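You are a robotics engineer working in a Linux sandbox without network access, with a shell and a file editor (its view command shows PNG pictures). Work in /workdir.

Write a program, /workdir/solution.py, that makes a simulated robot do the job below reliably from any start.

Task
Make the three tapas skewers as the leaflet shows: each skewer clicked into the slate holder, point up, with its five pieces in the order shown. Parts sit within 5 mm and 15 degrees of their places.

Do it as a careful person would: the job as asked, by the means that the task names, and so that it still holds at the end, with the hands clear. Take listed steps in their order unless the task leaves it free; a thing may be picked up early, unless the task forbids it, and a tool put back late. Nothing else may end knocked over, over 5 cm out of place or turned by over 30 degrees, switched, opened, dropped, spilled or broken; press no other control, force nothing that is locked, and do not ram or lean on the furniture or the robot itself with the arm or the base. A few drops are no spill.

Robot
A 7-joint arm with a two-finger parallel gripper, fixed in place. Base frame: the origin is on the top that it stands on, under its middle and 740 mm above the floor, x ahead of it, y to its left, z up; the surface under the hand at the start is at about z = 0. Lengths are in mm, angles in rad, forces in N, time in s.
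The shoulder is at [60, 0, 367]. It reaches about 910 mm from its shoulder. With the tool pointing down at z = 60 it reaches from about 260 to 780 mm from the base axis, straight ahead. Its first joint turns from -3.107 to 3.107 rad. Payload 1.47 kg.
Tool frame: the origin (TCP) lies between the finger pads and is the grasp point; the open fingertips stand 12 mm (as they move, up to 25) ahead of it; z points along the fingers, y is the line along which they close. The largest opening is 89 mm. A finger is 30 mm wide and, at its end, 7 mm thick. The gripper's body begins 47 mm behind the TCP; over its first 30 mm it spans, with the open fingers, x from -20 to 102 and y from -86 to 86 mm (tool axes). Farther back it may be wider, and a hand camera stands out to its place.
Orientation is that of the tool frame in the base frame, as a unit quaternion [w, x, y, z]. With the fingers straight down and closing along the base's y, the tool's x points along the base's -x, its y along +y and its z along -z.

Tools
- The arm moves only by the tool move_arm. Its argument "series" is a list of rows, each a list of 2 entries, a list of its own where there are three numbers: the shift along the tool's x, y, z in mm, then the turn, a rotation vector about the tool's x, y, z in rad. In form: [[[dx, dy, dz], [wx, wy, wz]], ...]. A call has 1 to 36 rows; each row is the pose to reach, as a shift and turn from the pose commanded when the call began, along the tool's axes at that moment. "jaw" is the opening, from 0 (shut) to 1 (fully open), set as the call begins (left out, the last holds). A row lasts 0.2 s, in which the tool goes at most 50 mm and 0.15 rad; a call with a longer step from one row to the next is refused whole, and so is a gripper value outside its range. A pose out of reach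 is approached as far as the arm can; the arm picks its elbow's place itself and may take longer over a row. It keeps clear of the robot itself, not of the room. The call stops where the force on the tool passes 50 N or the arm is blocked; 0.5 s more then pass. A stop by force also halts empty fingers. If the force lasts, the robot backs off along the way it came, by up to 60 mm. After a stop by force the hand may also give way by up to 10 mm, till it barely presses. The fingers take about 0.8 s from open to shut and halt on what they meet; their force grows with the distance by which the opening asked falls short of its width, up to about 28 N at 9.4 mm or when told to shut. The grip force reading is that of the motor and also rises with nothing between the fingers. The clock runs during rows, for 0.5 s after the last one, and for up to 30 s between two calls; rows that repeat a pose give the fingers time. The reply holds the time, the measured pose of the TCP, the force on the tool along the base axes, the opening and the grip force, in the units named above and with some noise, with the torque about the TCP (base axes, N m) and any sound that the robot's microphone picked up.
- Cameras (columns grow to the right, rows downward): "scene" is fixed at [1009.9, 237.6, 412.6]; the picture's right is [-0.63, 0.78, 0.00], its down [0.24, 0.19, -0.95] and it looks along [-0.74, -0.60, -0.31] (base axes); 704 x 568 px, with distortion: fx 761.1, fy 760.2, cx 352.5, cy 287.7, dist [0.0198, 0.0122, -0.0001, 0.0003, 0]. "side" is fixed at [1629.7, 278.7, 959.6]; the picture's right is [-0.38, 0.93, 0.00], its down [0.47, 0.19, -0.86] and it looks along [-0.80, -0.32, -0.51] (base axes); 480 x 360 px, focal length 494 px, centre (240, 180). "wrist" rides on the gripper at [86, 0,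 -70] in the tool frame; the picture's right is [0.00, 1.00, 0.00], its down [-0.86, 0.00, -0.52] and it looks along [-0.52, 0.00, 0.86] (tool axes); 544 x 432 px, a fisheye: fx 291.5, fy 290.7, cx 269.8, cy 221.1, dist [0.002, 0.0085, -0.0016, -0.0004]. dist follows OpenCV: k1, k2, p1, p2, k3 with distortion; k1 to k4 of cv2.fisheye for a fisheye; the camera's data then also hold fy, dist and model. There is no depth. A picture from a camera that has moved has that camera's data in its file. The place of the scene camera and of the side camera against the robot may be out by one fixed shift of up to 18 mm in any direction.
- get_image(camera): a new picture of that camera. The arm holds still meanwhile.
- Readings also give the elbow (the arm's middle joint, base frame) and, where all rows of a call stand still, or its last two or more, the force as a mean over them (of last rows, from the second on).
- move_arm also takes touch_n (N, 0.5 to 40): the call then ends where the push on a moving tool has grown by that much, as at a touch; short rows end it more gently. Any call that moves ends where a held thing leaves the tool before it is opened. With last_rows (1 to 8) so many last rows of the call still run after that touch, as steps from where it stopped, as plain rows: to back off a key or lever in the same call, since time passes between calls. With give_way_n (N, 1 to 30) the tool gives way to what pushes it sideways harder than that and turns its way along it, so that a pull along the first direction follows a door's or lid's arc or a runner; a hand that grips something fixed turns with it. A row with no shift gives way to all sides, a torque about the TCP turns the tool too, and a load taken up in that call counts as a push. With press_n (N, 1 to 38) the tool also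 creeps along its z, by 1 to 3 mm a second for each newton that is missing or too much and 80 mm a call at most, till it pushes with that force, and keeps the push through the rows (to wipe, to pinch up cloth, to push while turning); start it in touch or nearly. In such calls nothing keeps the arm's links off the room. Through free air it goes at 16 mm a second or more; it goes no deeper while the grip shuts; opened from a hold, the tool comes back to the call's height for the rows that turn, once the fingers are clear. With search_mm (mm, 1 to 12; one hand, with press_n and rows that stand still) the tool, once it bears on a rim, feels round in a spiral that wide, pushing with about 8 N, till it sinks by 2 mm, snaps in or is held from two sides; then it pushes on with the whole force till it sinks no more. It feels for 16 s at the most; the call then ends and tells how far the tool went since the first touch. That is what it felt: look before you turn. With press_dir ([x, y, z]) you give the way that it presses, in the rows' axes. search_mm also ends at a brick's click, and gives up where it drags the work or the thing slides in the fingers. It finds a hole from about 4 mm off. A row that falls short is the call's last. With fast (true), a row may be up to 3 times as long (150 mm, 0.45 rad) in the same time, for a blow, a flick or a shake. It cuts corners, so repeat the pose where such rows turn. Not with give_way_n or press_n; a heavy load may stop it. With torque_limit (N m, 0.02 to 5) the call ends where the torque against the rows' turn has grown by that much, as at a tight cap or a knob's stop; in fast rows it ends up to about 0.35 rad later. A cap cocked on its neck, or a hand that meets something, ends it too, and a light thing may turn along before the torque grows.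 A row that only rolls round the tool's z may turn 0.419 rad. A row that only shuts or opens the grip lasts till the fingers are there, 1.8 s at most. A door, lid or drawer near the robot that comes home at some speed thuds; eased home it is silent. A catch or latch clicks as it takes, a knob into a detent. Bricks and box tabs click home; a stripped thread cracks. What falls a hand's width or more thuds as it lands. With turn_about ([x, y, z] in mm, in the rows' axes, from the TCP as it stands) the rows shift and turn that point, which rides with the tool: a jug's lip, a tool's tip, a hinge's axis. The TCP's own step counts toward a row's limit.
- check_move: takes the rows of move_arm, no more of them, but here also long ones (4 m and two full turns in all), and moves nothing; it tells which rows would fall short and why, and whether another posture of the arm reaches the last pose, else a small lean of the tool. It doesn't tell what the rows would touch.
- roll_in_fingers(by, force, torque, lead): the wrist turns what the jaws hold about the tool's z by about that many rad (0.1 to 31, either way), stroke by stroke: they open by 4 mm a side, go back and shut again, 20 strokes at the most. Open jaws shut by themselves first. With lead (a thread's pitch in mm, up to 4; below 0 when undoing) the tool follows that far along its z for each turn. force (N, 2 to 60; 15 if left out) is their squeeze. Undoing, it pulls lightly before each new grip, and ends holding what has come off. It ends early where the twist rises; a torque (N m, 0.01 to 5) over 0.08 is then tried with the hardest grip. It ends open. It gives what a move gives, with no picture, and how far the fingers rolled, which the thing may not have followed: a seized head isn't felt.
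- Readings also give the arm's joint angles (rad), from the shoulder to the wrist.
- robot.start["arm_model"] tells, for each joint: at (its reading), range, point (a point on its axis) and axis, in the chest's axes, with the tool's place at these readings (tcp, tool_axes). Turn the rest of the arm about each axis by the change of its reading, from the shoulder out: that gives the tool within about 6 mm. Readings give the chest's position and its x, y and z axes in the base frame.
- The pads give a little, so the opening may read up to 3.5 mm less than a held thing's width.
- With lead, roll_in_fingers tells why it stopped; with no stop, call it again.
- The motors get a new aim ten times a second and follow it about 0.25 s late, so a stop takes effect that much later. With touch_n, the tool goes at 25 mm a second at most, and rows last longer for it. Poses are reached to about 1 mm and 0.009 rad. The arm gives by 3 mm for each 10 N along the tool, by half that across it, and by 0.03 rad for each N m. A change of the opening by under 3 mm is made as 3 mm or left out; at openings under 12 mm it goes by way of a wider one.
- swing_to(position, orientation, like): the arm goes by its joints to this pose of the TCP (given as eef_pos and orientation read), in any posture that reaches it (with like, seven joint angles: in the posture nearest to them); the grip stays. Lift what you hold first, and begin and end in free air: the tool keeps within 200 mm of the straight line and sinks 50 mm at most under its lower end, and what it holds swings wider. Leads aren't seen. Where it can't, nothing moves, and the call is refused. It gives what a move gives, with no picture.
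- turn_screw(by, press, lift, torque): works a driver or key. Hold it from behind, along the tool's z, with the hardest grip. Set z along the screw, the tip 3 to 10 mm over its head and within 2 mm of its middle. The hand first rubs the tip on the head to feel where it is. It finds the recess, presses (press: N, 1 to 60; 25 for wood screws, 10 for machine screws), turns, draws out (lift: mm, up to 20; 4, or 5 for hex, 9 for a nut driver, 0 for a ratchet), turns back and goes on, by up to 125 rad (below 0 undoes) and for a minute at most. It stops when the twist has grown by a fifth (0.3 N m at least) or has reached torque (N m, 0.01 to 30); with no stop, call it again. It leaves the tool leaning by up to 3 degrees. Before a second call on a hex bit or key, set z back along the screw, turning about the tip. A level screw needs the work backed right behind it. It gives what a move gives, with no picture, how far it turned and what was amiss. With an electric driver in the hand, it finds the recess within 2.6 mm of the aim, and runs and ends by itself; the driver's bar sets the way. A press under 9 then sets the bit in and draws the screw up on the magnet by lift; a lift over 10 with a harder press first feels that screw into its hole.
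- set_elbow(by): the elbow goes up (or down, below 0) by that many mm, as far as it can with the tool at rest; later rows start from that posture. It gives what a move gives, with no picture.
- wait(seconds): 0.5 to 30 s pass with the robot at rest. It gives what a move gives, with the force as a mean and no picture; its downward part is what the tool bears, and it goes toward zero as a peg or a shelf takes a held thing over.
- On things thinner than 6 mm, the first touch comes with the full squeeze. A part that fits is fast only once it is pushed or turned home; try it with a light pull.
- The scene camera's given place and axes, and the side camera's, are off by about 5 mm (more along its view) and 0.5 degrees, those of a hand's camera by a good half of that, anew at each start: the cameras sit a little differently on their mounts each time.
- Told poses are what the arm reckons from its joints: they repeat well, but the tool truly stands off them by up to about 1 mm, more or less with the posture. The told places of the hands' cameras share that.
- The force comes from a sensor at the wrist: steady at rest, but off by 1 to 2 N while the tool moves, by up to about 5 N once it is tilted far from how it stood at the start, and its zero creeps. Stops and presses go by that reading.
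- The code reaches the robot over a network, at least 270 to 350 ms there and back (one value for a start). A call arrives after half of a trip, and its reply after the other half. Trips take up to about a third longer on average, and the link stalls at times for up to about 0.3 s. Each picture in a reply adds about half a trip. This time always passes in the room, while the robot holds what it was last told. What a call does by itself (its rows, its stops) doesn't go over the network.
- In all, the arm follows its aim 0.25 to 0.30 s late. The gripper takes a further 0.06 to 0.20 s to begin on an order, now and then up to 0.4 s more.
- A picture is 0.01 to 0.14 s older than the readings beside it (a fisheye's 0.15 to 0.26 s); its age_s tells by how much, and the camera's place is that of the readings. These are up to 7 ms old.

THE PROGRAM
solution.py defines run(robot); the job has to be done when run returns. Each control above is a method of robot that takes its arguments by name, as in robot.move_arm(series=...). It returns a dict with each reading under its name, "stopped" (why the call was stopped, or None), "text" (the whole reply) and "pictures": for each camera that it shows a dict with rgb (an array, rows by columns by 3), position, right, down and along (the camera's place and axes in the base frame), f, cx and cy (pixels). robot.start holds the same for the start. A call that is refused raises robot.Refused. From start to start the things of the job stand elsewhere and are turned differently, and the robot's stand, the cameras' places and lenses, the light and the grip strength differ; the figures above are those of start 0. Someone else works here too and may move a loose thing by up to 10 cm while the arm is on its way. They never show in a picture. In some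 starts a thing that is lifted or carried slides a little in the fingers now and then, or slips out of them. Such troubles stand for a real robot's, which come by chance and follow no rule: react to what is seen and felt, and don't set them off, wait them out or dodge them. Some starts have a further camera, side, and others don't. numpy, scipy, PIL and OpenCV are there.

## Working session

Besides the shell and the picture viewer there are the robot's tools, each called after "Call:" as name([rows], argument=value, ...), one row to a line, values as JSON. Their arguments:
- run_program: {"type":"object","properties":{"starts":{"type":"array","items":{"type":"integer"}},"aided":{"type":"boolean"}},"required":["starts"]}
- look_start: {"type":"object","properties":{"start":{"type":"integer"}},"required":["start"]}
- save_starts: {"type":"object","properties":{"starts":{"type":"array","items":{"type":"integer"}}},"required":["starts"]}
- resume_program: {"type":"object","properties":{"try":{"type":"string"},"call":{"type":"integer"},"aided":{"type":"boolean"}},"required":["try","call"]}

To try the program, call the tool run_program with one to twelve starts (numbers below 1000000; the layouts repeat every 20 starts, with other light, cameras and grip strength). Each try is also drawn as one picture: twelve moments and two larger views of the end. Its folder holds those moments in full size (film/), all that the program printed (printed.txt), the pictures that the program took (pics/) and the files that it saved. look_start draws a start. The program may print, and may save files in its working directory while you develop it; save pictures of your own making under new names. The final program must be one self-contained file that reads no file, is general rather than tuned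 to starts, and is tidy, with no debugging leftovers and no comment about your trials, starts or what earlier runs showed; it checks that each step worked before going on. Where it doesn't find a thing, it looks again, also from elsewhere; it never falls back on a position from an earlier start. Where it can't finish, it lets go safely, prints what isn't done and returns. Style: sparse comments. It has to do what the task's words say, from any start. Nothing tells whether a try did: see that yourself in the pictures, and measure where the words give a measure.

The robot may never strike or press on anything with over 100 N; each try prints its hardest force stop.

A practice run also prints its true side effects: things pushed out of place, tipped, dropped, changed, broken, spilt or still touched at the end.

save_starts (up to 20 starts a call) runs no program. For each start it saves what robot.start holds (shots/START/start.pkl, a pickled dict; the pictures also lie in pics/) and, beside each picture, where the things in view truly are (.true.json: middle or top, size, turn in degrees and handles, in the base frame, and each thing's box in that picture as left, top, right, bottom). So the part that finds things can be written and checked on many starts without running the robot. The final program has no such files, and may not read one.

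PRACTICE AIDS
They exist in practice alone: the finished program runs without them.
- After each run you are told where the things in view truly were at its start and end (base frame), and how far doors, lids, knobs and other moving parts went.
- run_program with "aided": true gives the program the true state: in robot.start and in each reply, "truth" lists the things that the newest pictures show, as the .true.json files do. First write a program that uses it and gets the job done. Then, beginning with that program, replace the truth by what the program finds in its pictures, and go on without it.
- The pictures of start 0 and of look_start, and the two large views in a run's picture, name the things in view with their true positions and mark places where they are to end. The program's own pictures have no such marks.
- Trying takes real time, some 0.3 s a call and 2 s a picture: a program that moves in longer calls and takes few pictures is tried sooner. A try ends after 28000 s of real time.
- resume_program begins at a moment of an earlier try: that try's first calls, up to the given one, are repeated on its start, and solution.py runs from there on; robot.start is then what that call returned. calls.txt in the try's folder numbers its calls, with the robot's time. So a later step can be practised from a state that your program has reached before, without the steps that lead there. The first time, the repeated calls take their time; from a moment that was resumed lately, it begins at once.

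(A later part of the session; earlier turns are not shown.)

View /workdir/tmp/m0.png

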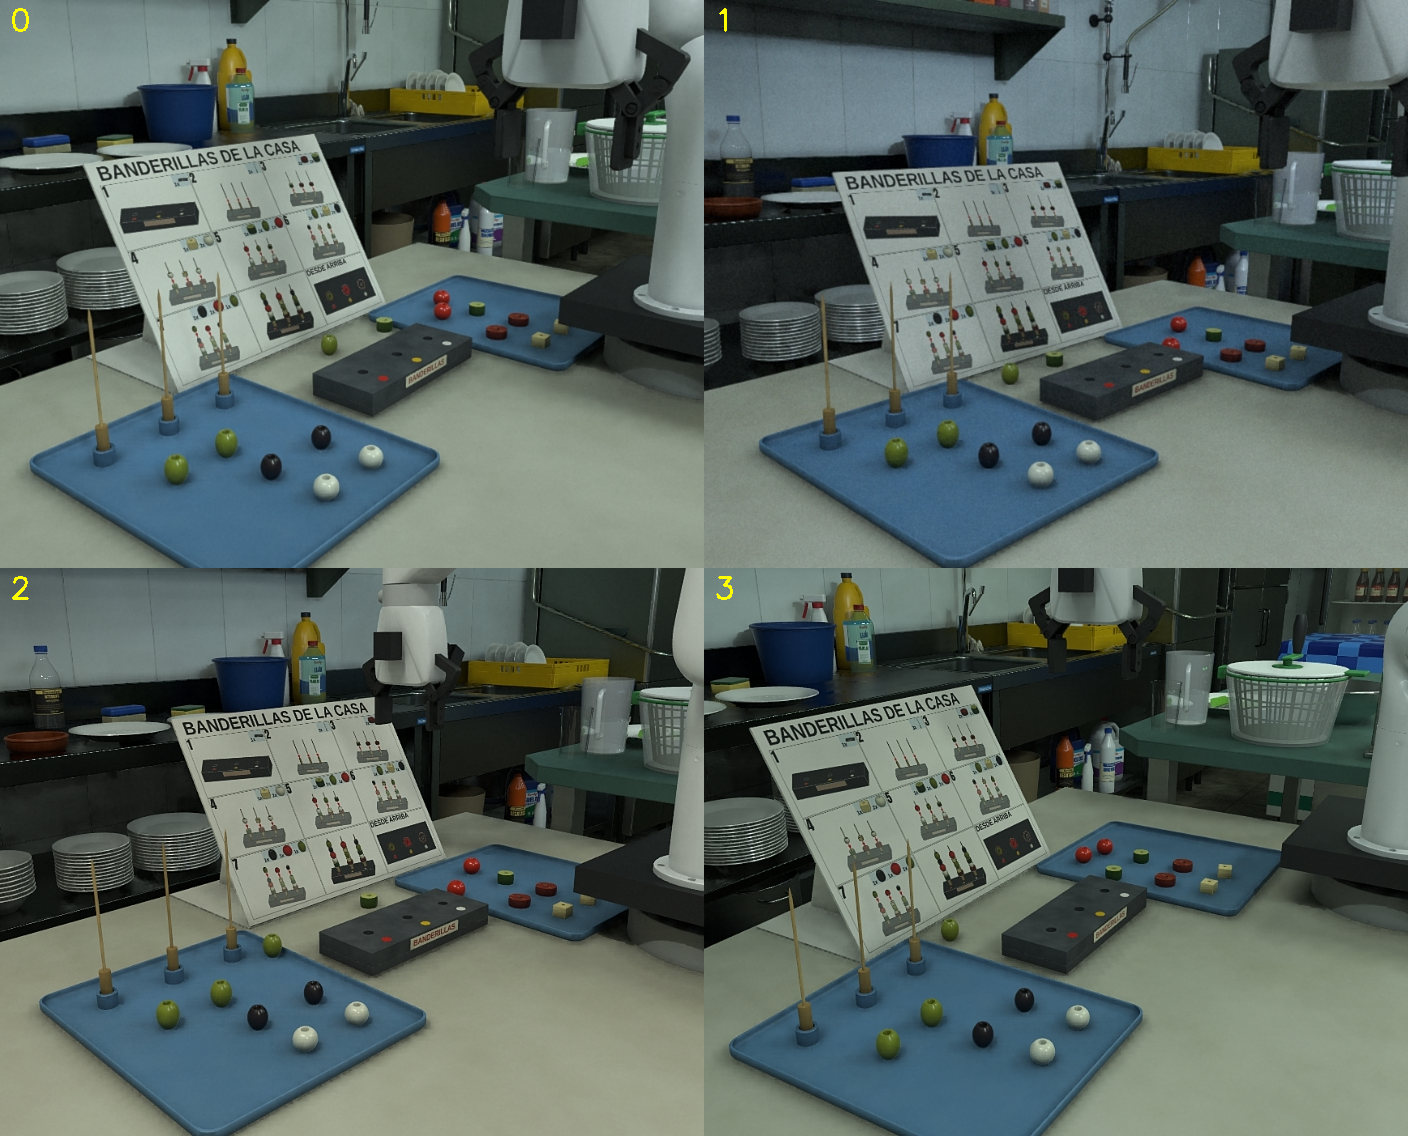

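View /workdir/tmp/m1.png

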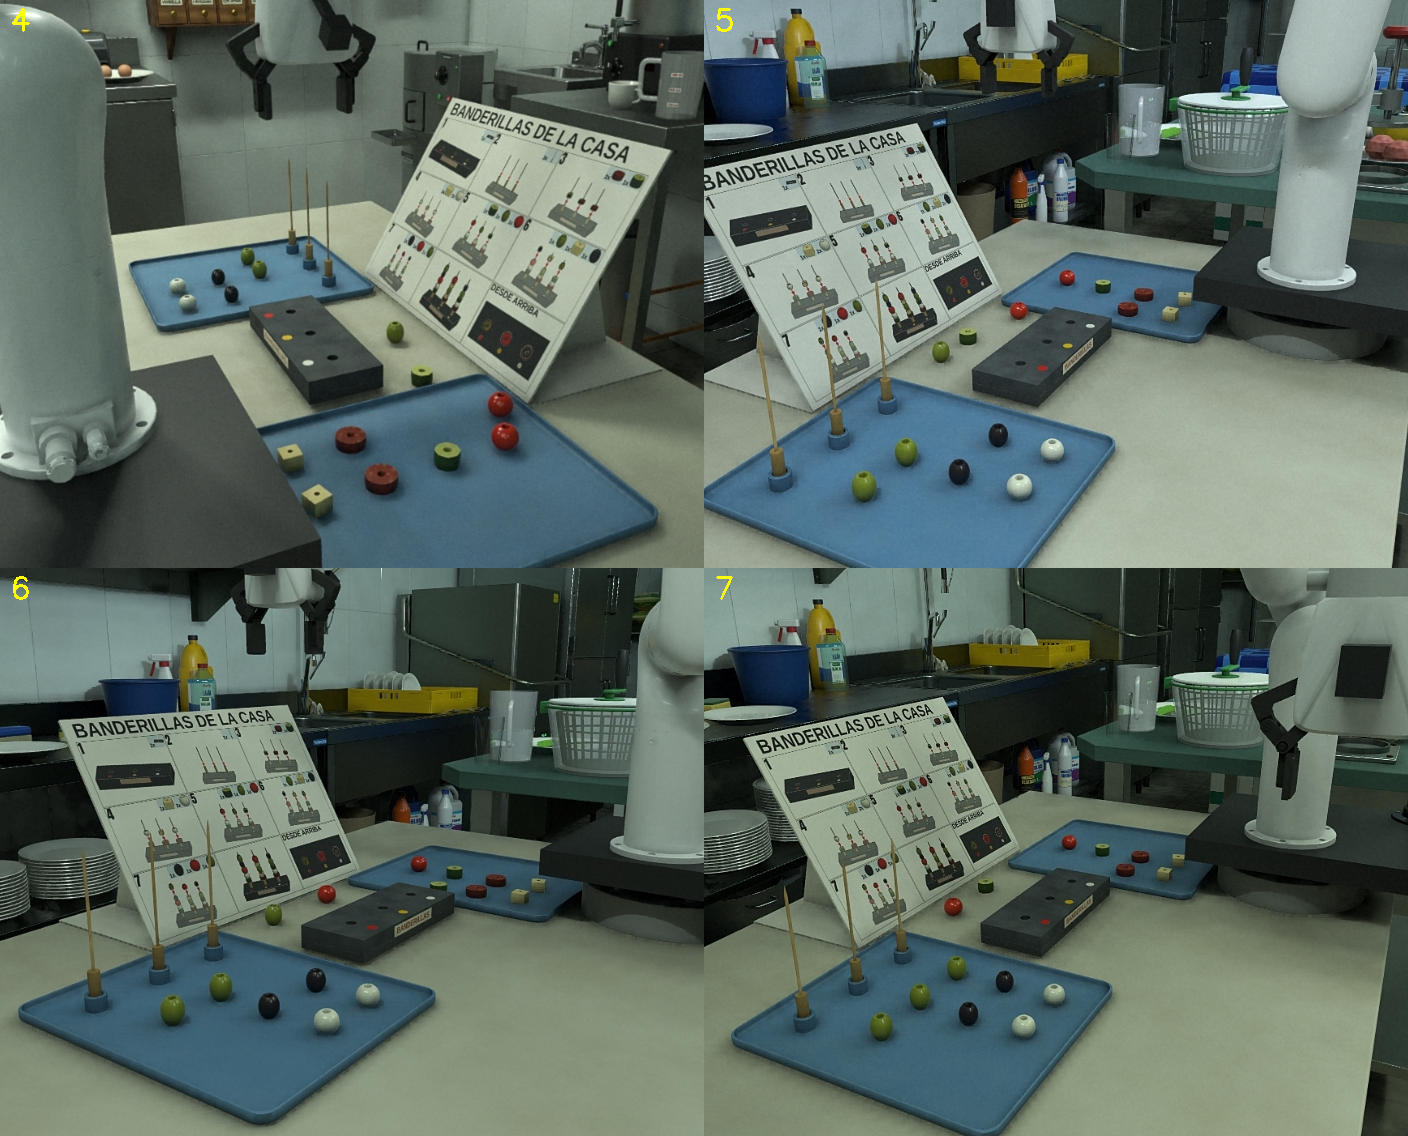

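View /workdir/tmp/m2.png

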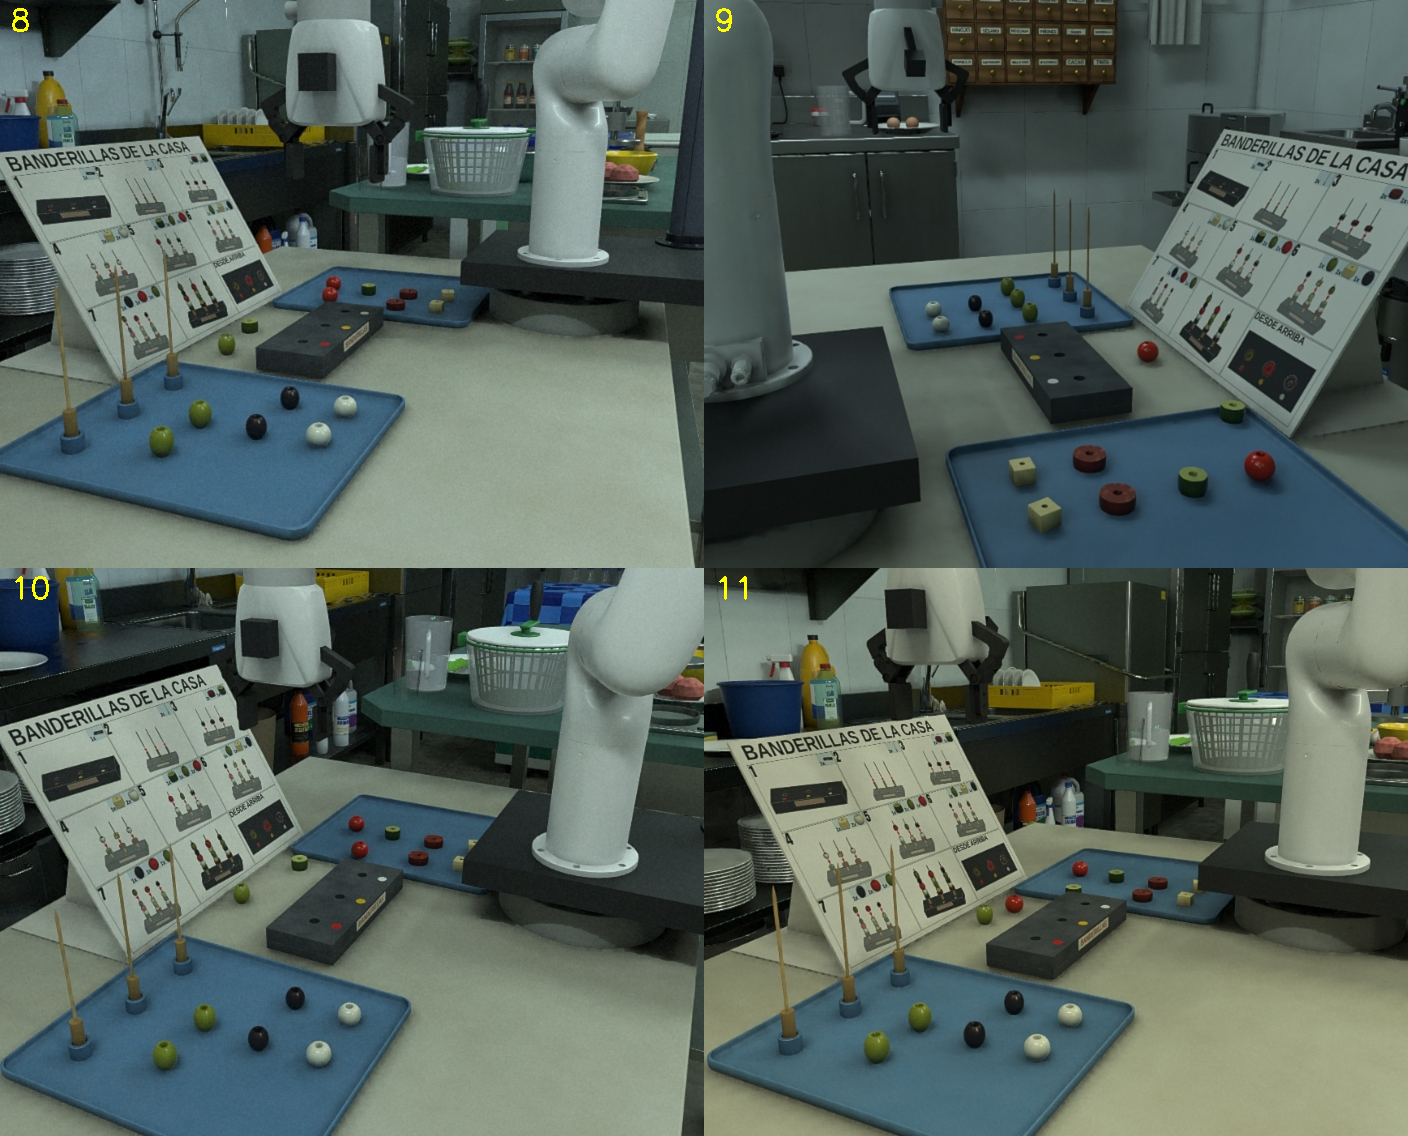

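```bash
cd /workdir; cat > tmp/lay.py <<'E'
import pickle, cv2, numpy as np, json
for s in range(20):
    T={}
    for c in ['scene','wrist','side']:
        for t in json.load(open(f'shots/{s}/pics/000_{c}.true.json'))['things']:
            T[(t['name'],tuple(t['centre']))]=t
    h=[np.array(k[1]) for k in T if 'slate' in k[0]][0]
    rel=[(k[0][:9],(np.array(k[1])-[h[0],h[1],0]).astype(int).tolist(),int(t['yaw']),t['tilt']) for k,t in sorted(T.items())]
    if s==0: ref=[r[:2] for r in rel if r[0:2] not in []]; print(rel)
    print(s,h,[r for r in rel if r[:2] not in ref])
E
python3 tmp/lay.py
```

```text
[('black oli', [198, 45, 15], 180, 0), ('black oli', [272, 45, 15], -163, 0), ('cheese cu', [-272, 100, 12], -163, 0), ('cheese cu', [-204, 100, 12], 180, 0), ('cherry to', [-265, -100, 16], -163, 0), ('cherry to', [-212, -65, 16], 139, 0), ('chorizo s', [-266, 35, 10], -163, 0), ('chorizo s', [-198, 35, 10], 180, 0), ('gherkin c', [-264, -35, 12], -163, 0), ('gherkin c', [-127, -112, 8], 160, 0), ('green oli', [-6, -117, 13], 99, 0), ('green oli', [270, -20, 17], -163, 0), ('green oli', [334, -20, 17], -146, 0), ('pearl oni', [196, 108, 14], 180, 0), ('pearl oni', [264, 108, 14], -163, 0), ('slate ske', [0, 0, 16], 180, 0)]
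0 [ 275. -280.   16.] []
1 [ 275. -280.   16.] [('cherry to', [-155, -39, 16], 152, 1), ('gherkin c', [-10, -133, 8], 113, 0), ('green oli', [86, -122, 13], 114, 0)]
2 [ 275. -280.   16.] [('cherry to', [-161, -49, 16], 162, 0), ('gherkin c', [-54, -121, 8], 180, 0), ('green oli', [155, -79, 17], -88, 0)]
3 [ 325. -330.   16.] [('cherry to', [-213, -111, 16], -43, 0), ('gherkin c', [-178, -40, 12], 112, 0), ('green oli', [104, -128, 13], -2, 0)]
4 [ 275. -280.   16.] [('cherry to', [-214, -130, 16], 13, 0), ('gherkin c', [-115, -92, 8], -130, 0), ('green oli', [-9, -112, 13], -125, 0)]
5 [ 275. -280.   16.] [('cherry to', [-113, -107, 12], -18, 0), ('gherkin c', [-9, -129, 8], -128, 0), ('green oli', [57, -128, 13], 161, 0)]
6 [ 275. -280.   16.] [('cherry to', [-57, -131, 12], -103, 0), ('gherkin c', [-172, -13, 12], 37, 0), ('green oli', [59, -132, 13], -138, 0)]
7 [ 275. -280.   16.] [('cherry to', [49, -131, 12], 55, 0), ('gherkin c', [-46, -137, 8], 10, 0), ('green oli', [200, -20, 17], 180, 0)]
8 [ 275. -280.   16.] [('cherry to', [-193, -76, 16], 165, 0), ('gherkin c', [-27, -131, 8], -125, 0), ('green oli', [67, -112, 13], 42, 0)]
9 [ 175. -330.   16.] [('cherry to', [23, -123, 12], 5, 0), ('gherkin c', [-156, -137, 12], 19, 0), ('green oli', [200, -20, 17], 180, 0)]
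10 [ 175. -280.   16.] [('cherry to', [-174, -52, 16], -102, 0), ('gherkin c', [-107, -120, 8], -73, 0), ('green oli', [20, -139, 13], 11, 0)]
11 [ 225. -280.   16.] [('cherry to', [-76, -116, 12], -21, 0), ('gherkin c', [-164, -63, 12], -44, 0), ('green oli', [-17, -128, 13], 73, 0)]
12 [ 275. -280.   16.] [('cherry to', [-172, -91, 16], 75, 0), ('gherkin c', [-157, -38, 12], 8, 0), ('green oli', [-45, -123, 13], 116, 0)]
13 [ 275. -280.   16.] [('cherry to', [-103, -115, 12], 97, 0), ('gherkin c', [-188, -20, 12], -160, 0), ('green oli', [200, -20, 17], 180, 0)]
14 [ 275. -280.   16.] [('cherry to', [-45, -111, 12], -163, 0), ('gherkin c', [-219, -81, 12], -75, 0), ('green oli', [9, -118, 13], -32, 0)]
15 [ 325. -280.   16.] [('cherry to', [-158, -131, 16], -119, 0), ('gherkin c', [-160, -10, 12], -13, 0), ('green oli', [-15, -115, 13], 123, 0)]
16 [ 225. -330.   16.] [('cherry to', [-204, -47, 16], -66, 0), ('gherkin c', [27, -112, 8], -96, 0), ('green oli', [200, -20, 17], 180, 0)]
17 [ 325. -280.   16.] [('cherry to', [-69, -118, 12], -70, 0), ('gherkin c', [-179, -53, 12], -112, 0), ('green oli', [27, -119, 13], 41, 0)]
18 [ 275. -280.   16.] [('cherry to', [-219, -88, 16], 95, 0), ('gherkin c', [-70, -120, 8], -90, 0), ('green oli', [98, -116, 13], 34, 0)]
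19 [ 275. -280.   16.] [('cherry to', [-95, -134, 12], -5, 0), ('gherkin c', [-160, -118, 12], -141, 0), ('green oli', [82, -110, 13], -72, 0)]
```

```bash
cd /workdir; cat > tmp/cam.py <<'E'
import numpy as np, cv2, json, pickle
def load(path):
    c=json.load(open(path+'.json'))
    for k in ('position','right','down','along'): c[k]=np.array(c[k],float)
    c['rgb']=cv2.imread(path+'.png')[:,:,::-1].copy()
    return c
def K(c): return np.array([[c['f'],0,c['cx']],[0,c.get('fy',c['f']),c['cy']],[0,0,1.]])
def Rc(c): return np.array([c['right'],c['down'],c['along']])
def rays(c,uv):
    uv=np.asarray(uv,float).reshape(-1,1,2)
    if c.get('model')=='fisheye':
        x=(uv[:,0]-[c['cx'],c['cy']])/[c['f'],c['fy']]
        td=np.linalg.norm(x,axis=1); t=td.copy(); k=c['dist']
        for _ in range(10): t=td/(1+k[0]*t**2+k[1]*t**4+k[2]*t**6+k[3]*t**8)
        d=np.c_[x/np.maximum(td,1e-9)[:,None]*np.sin(t)[:,None],np.cos(t)]
    else:
        x=cv2.undistortPoints(uv,K(c),np.array(c.get('dist',[0]*5),float))[:,0]
        d=np.c_[x,np.ones(len(x))]; d/=np.linalg.norm(d,axis=1)[:,None]
    return d@Rc(c)
def proj(c,P):
    P=np.asarray(P,float); sh=P.shape[:-1]
    q=(P.reshape(-1,3)-c['position'])@Rc(c).T
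    if c.get('model')=='fisheye':
        r=np.hypot(q[:,0],q[:,1]); t=np.arctan2(r,q[:,2]); k=c['dist']
        td=t*(1+k[0]*t**2+k[1]*t**4+k[2]*t**6+k[3]*t**8)
        x=q[:,:2]*(td/np.maximum(r,1e-9))[:,None]
    else:
        x=q[:,:2]/q[:,2:]; r2=(x**2).sum(1,keepdims=True); k=c.get('dist',[0]*5)
        x=x*(1+k[0]*r2+k[1]*r2**2)
    return (x*[c['f'],c.get('fy',c['f'])]+[c['cx'],c['cy']]).reshape(sh+(2,))
def onz(c,uv,z):
    d=rays(c,uv); return c['position']+d*((z-c['position'][2])/d[:,2:])
def tri(obs):
    A=np.zeros((3,3));b=np.zeros(3)
    for c,uv in obs:
        d=rays(c,uv)[0]; M=np.eye(3)-np.outer(d,d); A+=M; b+=M@c['position']
    return np.linalg.solve(A,b)
E
cat > tmp/a.py <<'E'
import sys; sys.path.insert(0,'tmp')
from cam import *
c0=load('shots/0/pics/000_scene'); c4=load('shots/4/pics/000_scene')
np.set_printoptions(precision=1,suppress=True)
print('leaflet bottom',onz(c0,[(178,392),(384,303)],0))
print('top L',tri([(c0,(82,165)),(c4,(447,96))]),'top R',tri([(c0,(314,135)),(c4,(671,150))]))
print('sockets',onz(c0,[(105,460),(169,428),(225,402)],4))
print('tips',tri([(c0,(89,309)),(c4,(289,158))]),tri([(c0,(159,288)),(c4,(307,168))]),tri([(c0,(218,270)),(c4,(327,180))]))
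print('holes',onz(c0,[(363,372),(397,354),(426,339)],32),onz(c0,[(383,378),(416,360),(446,343)],32))
c8=load('shots/8/pics/000_scene')
print('plate corner',tri([(c0,(560,297)),(c4,(215,356))]), tri([(c8,(461,262)),(c4,(215,356))]))
E
python3 tmp/a.py
```

```text
leaflet bottom [[ 478.2 -467.6    0. ]
 [  47.8 -470.3    0. ]]
top L [ 504.9 -583.5  279.4] top R [  79.3 -593.7  276.2]
sockets [[ 632.  -392.3    4. ]
 [ 548.1 -395.8    4. ]
 [ 465.9 -395.5    4. ]]
tips [ 642.5 -375.6  179.2] [ 562.4 -376.2  179.6] [ 483.  -376.9  179.4]
holes [[ 343.9 -282.6   32. ]
 [ 272.6 -283.2   32. ]
 [ 206.1 -283.    32. ]] [[ 342.5 -253.5   32. ]
 [ 273.4 -253.3   32. ]
 [ 201.4 -254.4   32. ]]
plate corner [ 150.7 -125.1  111.3] [ 153.3 -133.3  115.1]
```

```bash
cd /workdir; mkdir -p dev; cat > dev/lib0.py <<'E'
import numpy as np, cv2, pickle
from scipy.spatial.transform import Rotation as Rot
np.set_printoptions(precision=2,suppress=True,linewidth=160)
def q2R(q): return Rot.from_quat([q[1],q[2],q[3],q[0]]).as_matrix()
def R2q(R):
    q=Rot.from_matrix(R).as_quat(); return [float(q[3]),float(q[0]),float(q[1]),float(q[2])]
def ori(az,tilt=0.):
    """tool x toward azimuth az (deg); tilt>0 leans the body to +x (camera under), <0 camera on top"""
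    a,t=np.radians(az),np.radians(tilt)
    h=np.array([np.cos(a),np.sin(a),0]); up=np.array([0,0,1.])
    z=-(np.cos(t)*up+np.sin(t)*h); x=np.cos(t)*h-np.sin(t)*up
    return np.c_[x,np.cross(z,x),z]
class Arm:
    def __init__(s,robot):
        s.r=robot; s.take(robot.start,True)
    def take(s,rep,reset):
        s.last=rep; s.mp=np.array(rep['eef_pos']); s.mR=q2R(rep['orientation'])
        if reset: s.p,s.R=s.mp.copy(),s.mR.copy()
    def show(s,tag=''):
        r=s.last
        print(tag,'t',r['time_s'],'p',s.mp,'err',s.mp-s.p,Rot.from_matrix(s.mR@s.R.T).as_rotvec()*1000,'F',r['wrist_force'],'T',r['wrist_torque'],'open',r['opening'],r['grasp_force'],'q',r['joint angles'],'stop',r['stopped'],'pics',list(r.get('pictures',{})))
    def go(s,p=None,R=None,step=45,hold=0,tag='',**kw):
        p=s.p if p is None else np.array(p,float); R=s.R if R is None else R
        w=Rot.from_matrix(s.R.T@R).as_rotvec(); d=s.R.T@(p-s.p)
        n=max(1,int(np.ceil(max(np.linalg.norm(d)/step,np.linalg.norm(w)/0.14))))
        rows=[[(d*k/n).tolist(),(w*k/n).tolist()] for k in range(1,n+1)]
        rows+=[rows[-1]]*hold
        rep=s.r.move_arm(series=rows,**kw)
        s.p,s.R=p,R
        s.take(rep,bool(rep['stopped'])); s.show('go '+tag)
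        return rep
    def swing(s,p,R,like=None):
        kw={} if like is None else {'like':list(like)}
        rep=s.r.swing_to(position=[float(v) for v in p],orientation=R2q(R),**kw)
        s.p,s.R=np.array(p,float),R
        s.take(rep,False); s.show('swing'); return rep
    def pic(s,cam='wrist'):
        return s.r.get_image(camera=cam)['pictures'][cam]
E
cat > dev/e1.py <<'E'
def run(robot):
    a=Arm(robot)
    r=a.go([300,-200,330],ori(180),jaw=1.0)
    print(r['text']); print({k:v for k,v in r.items() if k not in('pictures','text')})
    a.swing([280,-230,330],ori(90,0),like=[-0.8,-0.2,0,2.2,0,1.1,-2.4])
    r=robot.get_image(camera='wrist'); print(r['text'], list(r))
    R=ori(90,25)
    for x in (380,275,170):
        for (y,z) in ((-450,300),(-420,220)):
            a.go([x,y+20,z],R); a.pic()
    a.go([275,-400,160],R); a.pic()
    a.go([190,-400,160],R); a.pic()
    a.go([360,-400,160],R); a.pic(); a.pic('scene')
    a.go([275,-280,200],ori(90,0)); a.pic(); a.pic('scene')
    a.go([275,-280,100],ori(90,0)); a.pic(); a.pic('scene')
    a.go([275,-280,250],ori(90,0))
    a.go([540,-330,250],ori(90,0)); a.pic(); a.pic('scene')
    a.go([540,-300,120],ori(90,15)); a.pic(); a.pic('scene')
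    a.go([540,-200,250],ori(90,0))
E
cat dev/lib0.py dev/e1.py > solution.py
```

```text
(no output)
```

Call:
run_program(starts=[0], aided=true)

```text
start 0: the program ran to its end; ended at 44 s after 36 calls; force stops 0; side effects: none; picture: runs/002_start0/film.png
truly, at the start (base frame, mm): slate skewer holder middle [275.0, -280.0, 16.0], turned 180.0 degrees; gherkin chunk middle [148.0, -392.0, 8.0], turned 160.0 degrees; pearl onion middle [471.0, -172.0, 14.0], turned 180.0 degrees; cherry tomato middle [63.0, -345.0, 16.0], turned 139.0 degrees; black olive middle [473.0, -235.0, 15.0], turned 180.0 degrees; green olive middle [269.0, -397.0, 13.0], turned 99.0 degrees; chorizo slice middle [77.0, -245.0, 10.0], turned 180.0 degrees; cheese cube middle [71.0, -180.0, 12.0], turned 180.0 degrees; green olive middle [545.0, -300.0, 17.0], turned -163.0 degrees; cheese cube middle [3.0, -180.0, 12.0], turned -163.0 degrees; cherry tomato middle [10.0, -380.0, 16.0], turned -163.0 degrees; chorizo slice middle [9.0, -245.0, 10.0], turned -163.0 degrees; pearl onion middle [539.0, -172.0, 14.0], turned -163.0 degrees; gherkin chunk middle [11.0, -315.0, 12.0], turned -163.0 degrees; green olive middle [609.0, -300.0, 17.0], turned -146.0 degrees; black olive middle [547.0, -235.0, 15.0], turned -163.0 degrees
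truly, at the end (base frame, mm): slate skewer holder middle [275.0, -280.0, 16.0], turned 180.0 degrees; gherkin chunk middle [148.0, -392.0, 8.0], turned 160.0 degrees; pearl onion middle [471.0, -172.0, 14.0], turned 180.0 degrees; cherry tomato middle [63.0, -345.0, 16.0], turned 139.0 degrees; black olive middle [473.0, -235.0, 15.0], turned 180.0 degrees; green olive middle [269.0, -397.0, 13.0], turned 99.0 degrees; chorizo slice middle [77.0, -245.0, 10.0], turned 180.0 degrees; cheese cube middle [71.0, -180.0, 12.0], turned 180.0 degrees; green olive middle [545.0, -300.0, 17.0], turned -163.0 degrees; cheese cube middle [3.0, -180.0, 12.0], turned -163.0 degrees; cherry tomato middle [10.0, -380.0, 16.0], turned -163.0 degrees; chorizo slice middle [9.0, -245.0, 10.0], turned -163.0 degrees; pearl onion middle [539.0, -172.0, 14.0], turned -163.0 degrees; gherkin chunk middle [11.0, -315.0, 12.0], turned -163.0 degrees; green olive middle [609.0, -300.0, 17.0], turned -146.0 degrees; black olive middle [547.0, -235.0, 15.0], turned -163.0 degrees
, -0.147, -0.173, 2.417, -0.468, 0.529, -2.271] stop None pics []
go  t 13.2 p [ 275.  -399.3  220.1] err [0.  0.7 0.1] [-1.47 -1.38  0.31] F [0.2, 0.8, 0.7] T [-0.06, -0.01, -0.01] open 88.9 0.0 q [-0.918, -0.042, -0.155, 2.555, -0.735, 0.314, -1.977] stop None pics []
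go  t 15.5 p [ 169.9 -429.5  299.7] err [-0.1  0.5 -0.3] [ 0.22 -4.6   5.37] F [0.6, 0.3, -0.2] T [-0.05, 0.04, -0.04] open 88.9 0.1 q [-1.0, -0.302, -0.305, 2.573, -0.44, 0.468, -2.531] stop None pics []
go  t 17.3 p [ 170.2 -400.   220.4] err [0.2 0.  0.4] [-2.54  0.31  1.38] F [0.3, 0.2, 0.0] T [-0.05, 0.0, -0.01] open 88.9 0.1 q [-1.112, -0.178, -0.248, 2.726, -0.696, 0.202, -2.279] stop None pics []
go  t 19.4 p [ 276.1 -399.9  160. ] err [1.1 0.1 0. ] [-1.16  1.69  1.07] F [0.2, 0.2, 0.2] T [-0.04, -0.02, 0.0] open 88.9 0.0 q [-1.033, 0.15, -0.091, 2.508, -1.115, 0.192, -1.62] stop None pics []
go  t 22.0 p [ 190.4 -400.5  159.9] err [ 0.4 -0.5 -0.1] [-2.54  0.31  1.38] F [0.4, 0.0, 0.0] T [-0.01, 0.02, -0.02] open 88.9 0.1 q [-1.148, 0.082, -0.237, 2.615, -1.292, 0.063, -1.676] stop None pics []
go  t 25.1 p [ 358.5 -400.5  159.3] err [-1.5 -0.5 -0.7] [-1.47 -0.77  3.07] F [0.3, 0.3, 0.1] T [-0.04, 0.01, -0.01] open 88.9 0.1 q [-0.909, 0.262, -0.016, 2.342, -0.965, 0.309, -1.6] stop None pics []
go  t 28.7 p [ 274.8 -280.3  200.2] err [-0.2 -0.3  0.2] [-0.   -2.83  2.83] F [0.1, -0.2, 0.2] T [0.03, 0.01, 0.0] open 88.9 0.1 q [-1.033, -0.173, 0.119, 2.634, 0.035, 0.679, -2.517] stop None pics []
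go  t 31.3 p [ 274.8 -280.1  100. ] err [-0.2 -0.1  0. ] [ 2.83 -0.    0.  ] F [0.2, -0.2, 0.2] T [0.03, 0.03, 0.01] open 88.9 0.0 q [-1.019, 0.157, 0.094, 2.67, -0.045, 0.318, -2.456] stop None pics []
go  t 34.1 p [ 274.5 -280.4  250.4] err [-0.5 -0.4  0.4] [-2.83 -2.83  1.41] F [0.3, 0.0, 0.1] T [0.0, 0.04, 0.0] open 88.9 0.0 q [-1.089, -0.293, 0.169, 2.576, 0.066, 0.852, -2.543] stop None pics []
go  t 37.1 p [ 539.8 -330.1  251.2] err [-0.2 -0.1  1.2] [-0.   -2.83  2.83] F [0.3, 0.0, -0.1] T [0.0, 0.04, 0.0] open 88.9 0.0 q [-0.836, 0.457, 0.279, 1.672, -0.141, 1.031, -2.086] stop None pics []
go  t 40.5 p [ 540.1 -300.6  119.6] err [ 0.1 -0.6 -0.4] [-2.    0.37  2.8 ] F [0.1, 0.1, 0.0] T [-0.01, -0.01, 0.0] open 88.9 0.0 q [-0.63, 0.565, 0.126, 1.946, -0.565, 0.569, -1.63] stop None pics []
go  t 43.4 p [ 539.1 -200.2  250.3] err [-0.9 -0.2  0.3] [-5.66  0.    2.83] F [0.1, 0.1, -0.1] T [0.0, 0.02, 0.01] open 88.9 0.0 q [-0.74, 0.26, 0.372, 1.963, -0.122, 0.937, -1.88] stop None pics []
```

```bash
cd /workdir; ls runs/002_start0 runs/002_start0/pics | head -70; head -c 2500 runs/002_start0/printed.txt; cat runs/002_start0/calls.txt | head -8
```

```text
runs/002_start0:
calls.txt
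film
film.png
pics
printed.txt
solution.py

runs/002_start0/pics:
000_scene.json
000_scene.png
000_side.json
000_side.png
000_wrist.json
000_wrist.png
003_wrist.json
003_wrist.png
006_wrist.json
006_wrist.png
008_wrist.json
008_wrist.png
010_wrist.json
010_wrist.png
013_wrist.json
013_wrist.png
015_wrist.json
015_wrist.png
017_wrist.json
017_wrist.png
020_wrist.json
020_wrist.png
022_wrist.json
022_wrist.png
025_wrist.json
025_wrist.png
026_scene.json
026_scene.png
028_wrist.json
028_wrist.png
029_scene.json
029_scene.png
031_wrist.json
031_wrist.png
032_scene.json
032_scene.png
035_wrist.json
035_wrist.png
037_scene.json
037_scene.png
039_wrist.json
039_wrist.png
040_scene.json
040_scene.png
go  t 1.8 p [ 299.8 -199.8  329.6] err [-0.2  0.2 -0.4] [ 6. -4.  0.] F [0.2, 0.2, 0.2] T [-0.04, 0.02, 0.02] open 88.9 0.0 q [0.689, -1.225, -0.944, 2.45, -0.867, 1.658, -2.998] stop None pics []
time_s: 1.8
eef_pos: [299.8, -199.8, 329.6]
orientation: [0.002, 0.0, 1.0, 0.003]
wrist_force: [0.2, 0.2, 0.2]
wrist_torque: [-0.04, 0.02, 0.02]
opening: 88.9
grasp_force: 0.0
joint angles: [0.689, -1.225, -0.944, 2.45, -0.867, 1.658, -2.998]
elbow: [-117.9, -200.8, 495.0]
joints allow a turn about the tool's z of: [6.283, -0.524]
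chest position: [0.2, -0.2, 367.0]
chest axes: [[1.0, 0.0, 0.0], [0.0, 1.0, 0.0], [0.0, 0.0, 1.0]]
{'stopped': None, 'time_s': 1.8, 'eef_pos': [299.8, -199.8, 329.6], 'orientation': [0.002, 0.0, 1.0, 0.003], 'wrist_force': [0.2, 0.2, 0.2], 'wrist_torque': [-0.04, 0.02, 0.02], 'opening': 88.9, 'grasp_force': 0.0, 'joint angles': [0.689, -1.225, -0.944, 2.45, -0.867, 1.658, -2.998], 'elbow': [-117.9, -200.8, 495.0], "joints allow a turn about the tool's z of": [6.283, -0.524], 'chest position': [0.2, -0.2, 367.0], 'chest axes': [[1.0, 0.0, 0.0], [0.0, 1.0, 0.0], [0.0, 0.0, 1.0]], 'truth': [{'name': 'slate skewer holder', 'centre': [275.0, -280.0, 16.0], 'size': [220.0, 90.0, 32.0], 'yaw': 180.0, 'tilt': 0, 'foot_top_z': [0.0, 32.0]}, {'name': 'gherkin chunk', 'centre': [148.0, -392.0, 8.0], 'size': [25.0, 25.0, 16.0], 'yaw': 160.0, 'tilt': 0, 'foot_top_z': [0.0, 16.0]}, {'name': 'pearl onion', 'centre': [471.0, -172.0, 14.0], 'size': [24.0, 24.0, 20.0], 'yaw': 180.0, 'tilt': 0, 'foot_top_z': [4.0, 24.0]}, {'name': 'cherry tomato', 'centre': [63.0, -345.0, 16.0], 'size': [27.0, 27.0, 24.0], 'yaw': 139.0, 'tilt': 0, 'foot_top_z': [4.0, 28.0]}, {'name': 'black olive', 'centre': [473.0, -235.0, 15.0], 'size': [21.0, 21.0, 22.0], 'yaw': 180.0, 'tilt': 0, 'foot_top_z': [4.0, 26.0]}, {'name': 'green olive', 'centre': [269.0, -397.0, 13.0], 'size': [23.0, 23.0, 26.0], 'yaw': 99.0, 'tilt': 0, 'foot_top_z': [0.0, 26.0]}, {'name': 'chorizo slice', 'centre': [77.0, -245.0, 10.0], 'size': [31.0, 31.0, 12.0], 'yaw': 180.0, 'tilt': 0, 'foot_top_z': [4.0, 16.0]}, {'name': 'cheese cube', 'centre': [71.0, -180.0, 12.0], 'size': [20.0, 20.0, 16.0], 'yaw': 180.0, 'tilt': 0, 'foot_top_z': [4.0, 20.0]}, {'name': 'green olive', 'centre': [545.0, -300.0, 17.0], 'size': [23.0, 23.0, 26.0], 'yaw':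 -163.0, 'tilt': 0, 'foot_top_z': [4.0, 30.0]}, {'name': 'cheese cube', 'centre': [3.0, -180.0, 12.0], 'size': [20.0, 20.0, 16.0], 'yaw': -163.0, 'tilt': 0, 'foot_top_z':1 1.8 s move_arm
2 4.5 s swing_to
3 4.9 s get_image
4 7.2 s move_arm
5 7.5 s get_image
6 9.0 s move_arm
7 9.4 s get_image
8 11.2 s move_arm
```

```bash
cd /workdir; cat > tmp/rect.py <<'E'
import sys; sys.path.insert(0,'tmp')
from cam import *
P='runs/002_start0/pics/'
o=np.array([500,-590,285.]); ex=np.array([-1,0,0.]); ey=np.array([0,122,-278.]); ey/=np.linalg.norm(ey)
S=3
u,v=np.meshgrid(np.arange(0,460*S)/S,np.arange(0,330*S)/S)
G=o+u[...,None]*ex+v[...,None]*ey
for n in ['010','013','020','022','025','006','008','015','017']:
    c=load(P+n+'_wrist'); m=proj(c,G).astype(np.float32)
    im=cv2.remap(c['rgb'][:,:,::-1],m[...,0],m[...,1],cv2.INTER_CUBIC)
    cv2.imwrite(f'tmp/leaf{n}.png',cv2.convertScaleAbs(im,alpha=1.4))
E
python3 tmp/rect.py
```

```text
(no output)
```

View /workdir/tmp/leaf013.png

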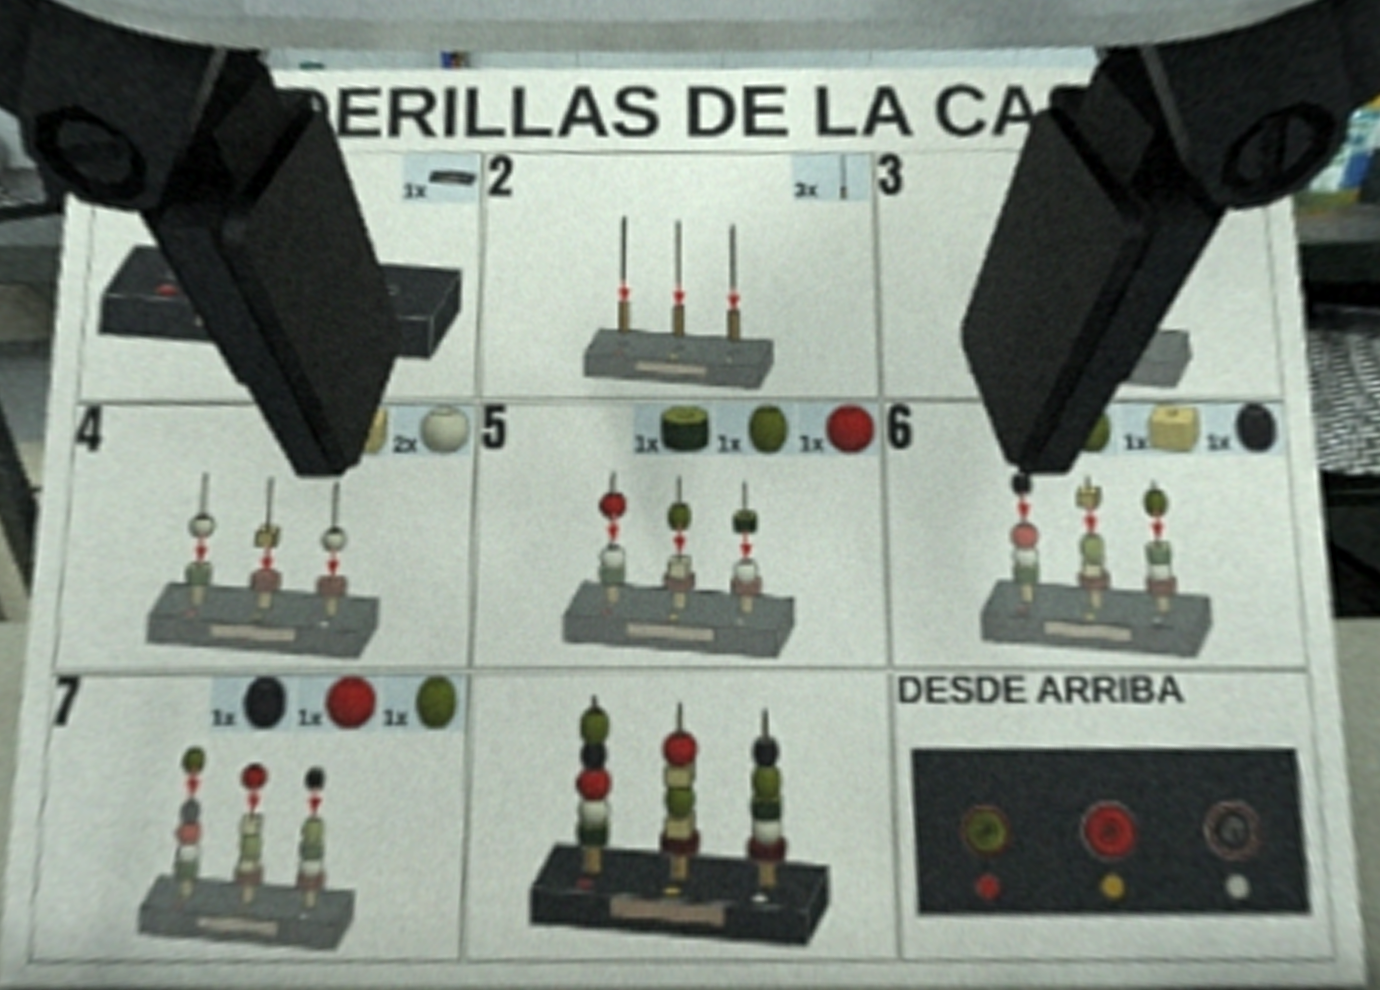

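View /workdir/tmp/leaf020.png

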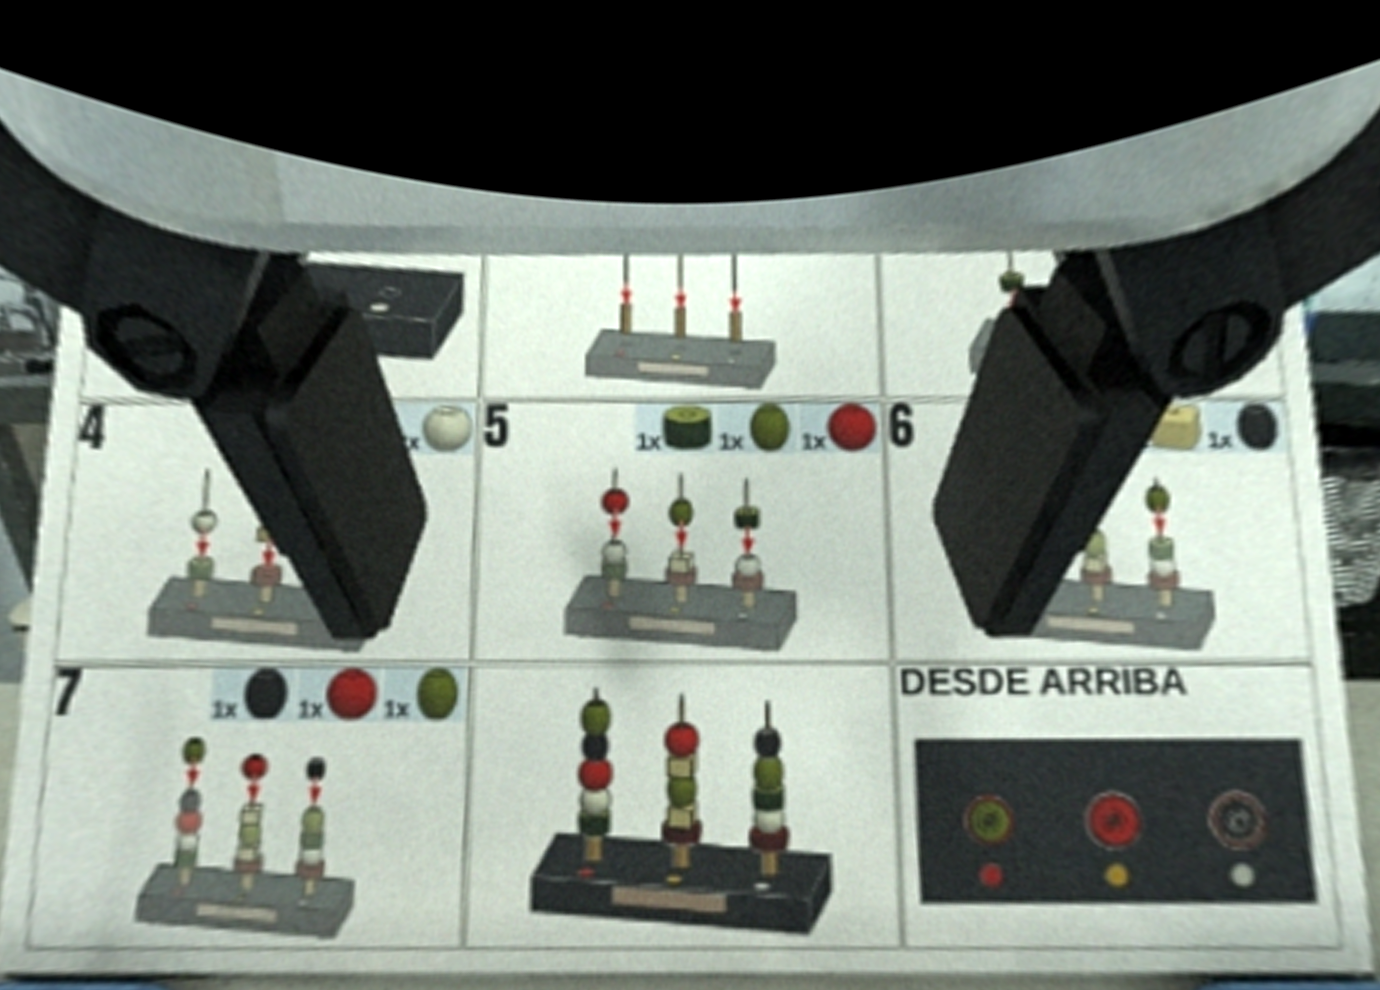

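```bash
cd /workdir; cat > tmp/rect2.py <<'E'
import sys; sys.path.insert(0,'tmp')
from cam import *
ex=np.array([-1,0,0.]); ey=np.array([0,122,-278.]); ey/=np.linalg.norm(ey)
S=2
u,v=np.meshgrid(np.arange(140*S,320*S)/S,np.arange(205*S,335*S)/S)
ims=[]
for s in range(20):
    T=json.load(open(f'shots/{s}/pics/000_side.true.json'))['things']+json.load(open(f'shots/{s}/pics/000_scene.true.json'))['things']
    h=[np.array(t['centre']) for t in T if 'slate' in t['name']][0]
    o=np.array([500,-590,285.])+h-[275,-280,16]
    G=o+u[...,None]*ex+v[...,None]*ey
    c=load(f'shots/{s}/pics/000_scene'); m=proj(c,G).astype(np.float32)
    im=cv2.remap(c['rgb'][:,:,::-1],m[...,0],m[...,1],cv2.INTER_CUBIC)
    ims.append(cv2.convertScaleAbs(im,alpha=1.6))
cv2.imwrite('tmp/a.png',np.vstack([np.hstack(ims[i*4:i*4+4]) for i in range(5)]))
P='runs/002_start0/pics/'
f=lambda n: cv2.resize(cv2.convertScaleAbs(cv2.imread(P+n+'.png'),alpha=1.3),(816,648),interpolation=cv2.INTER_CUBIC)
cv2.imwrite('tmp/b.png',np.vstack([np.hstack([f('028_wrist'),f('031_wrist')]),np.hstack([f('039_wrist'),f('032_scene')])]))
E
python3 tmp/rect2.py
```

```text
(no output)
```

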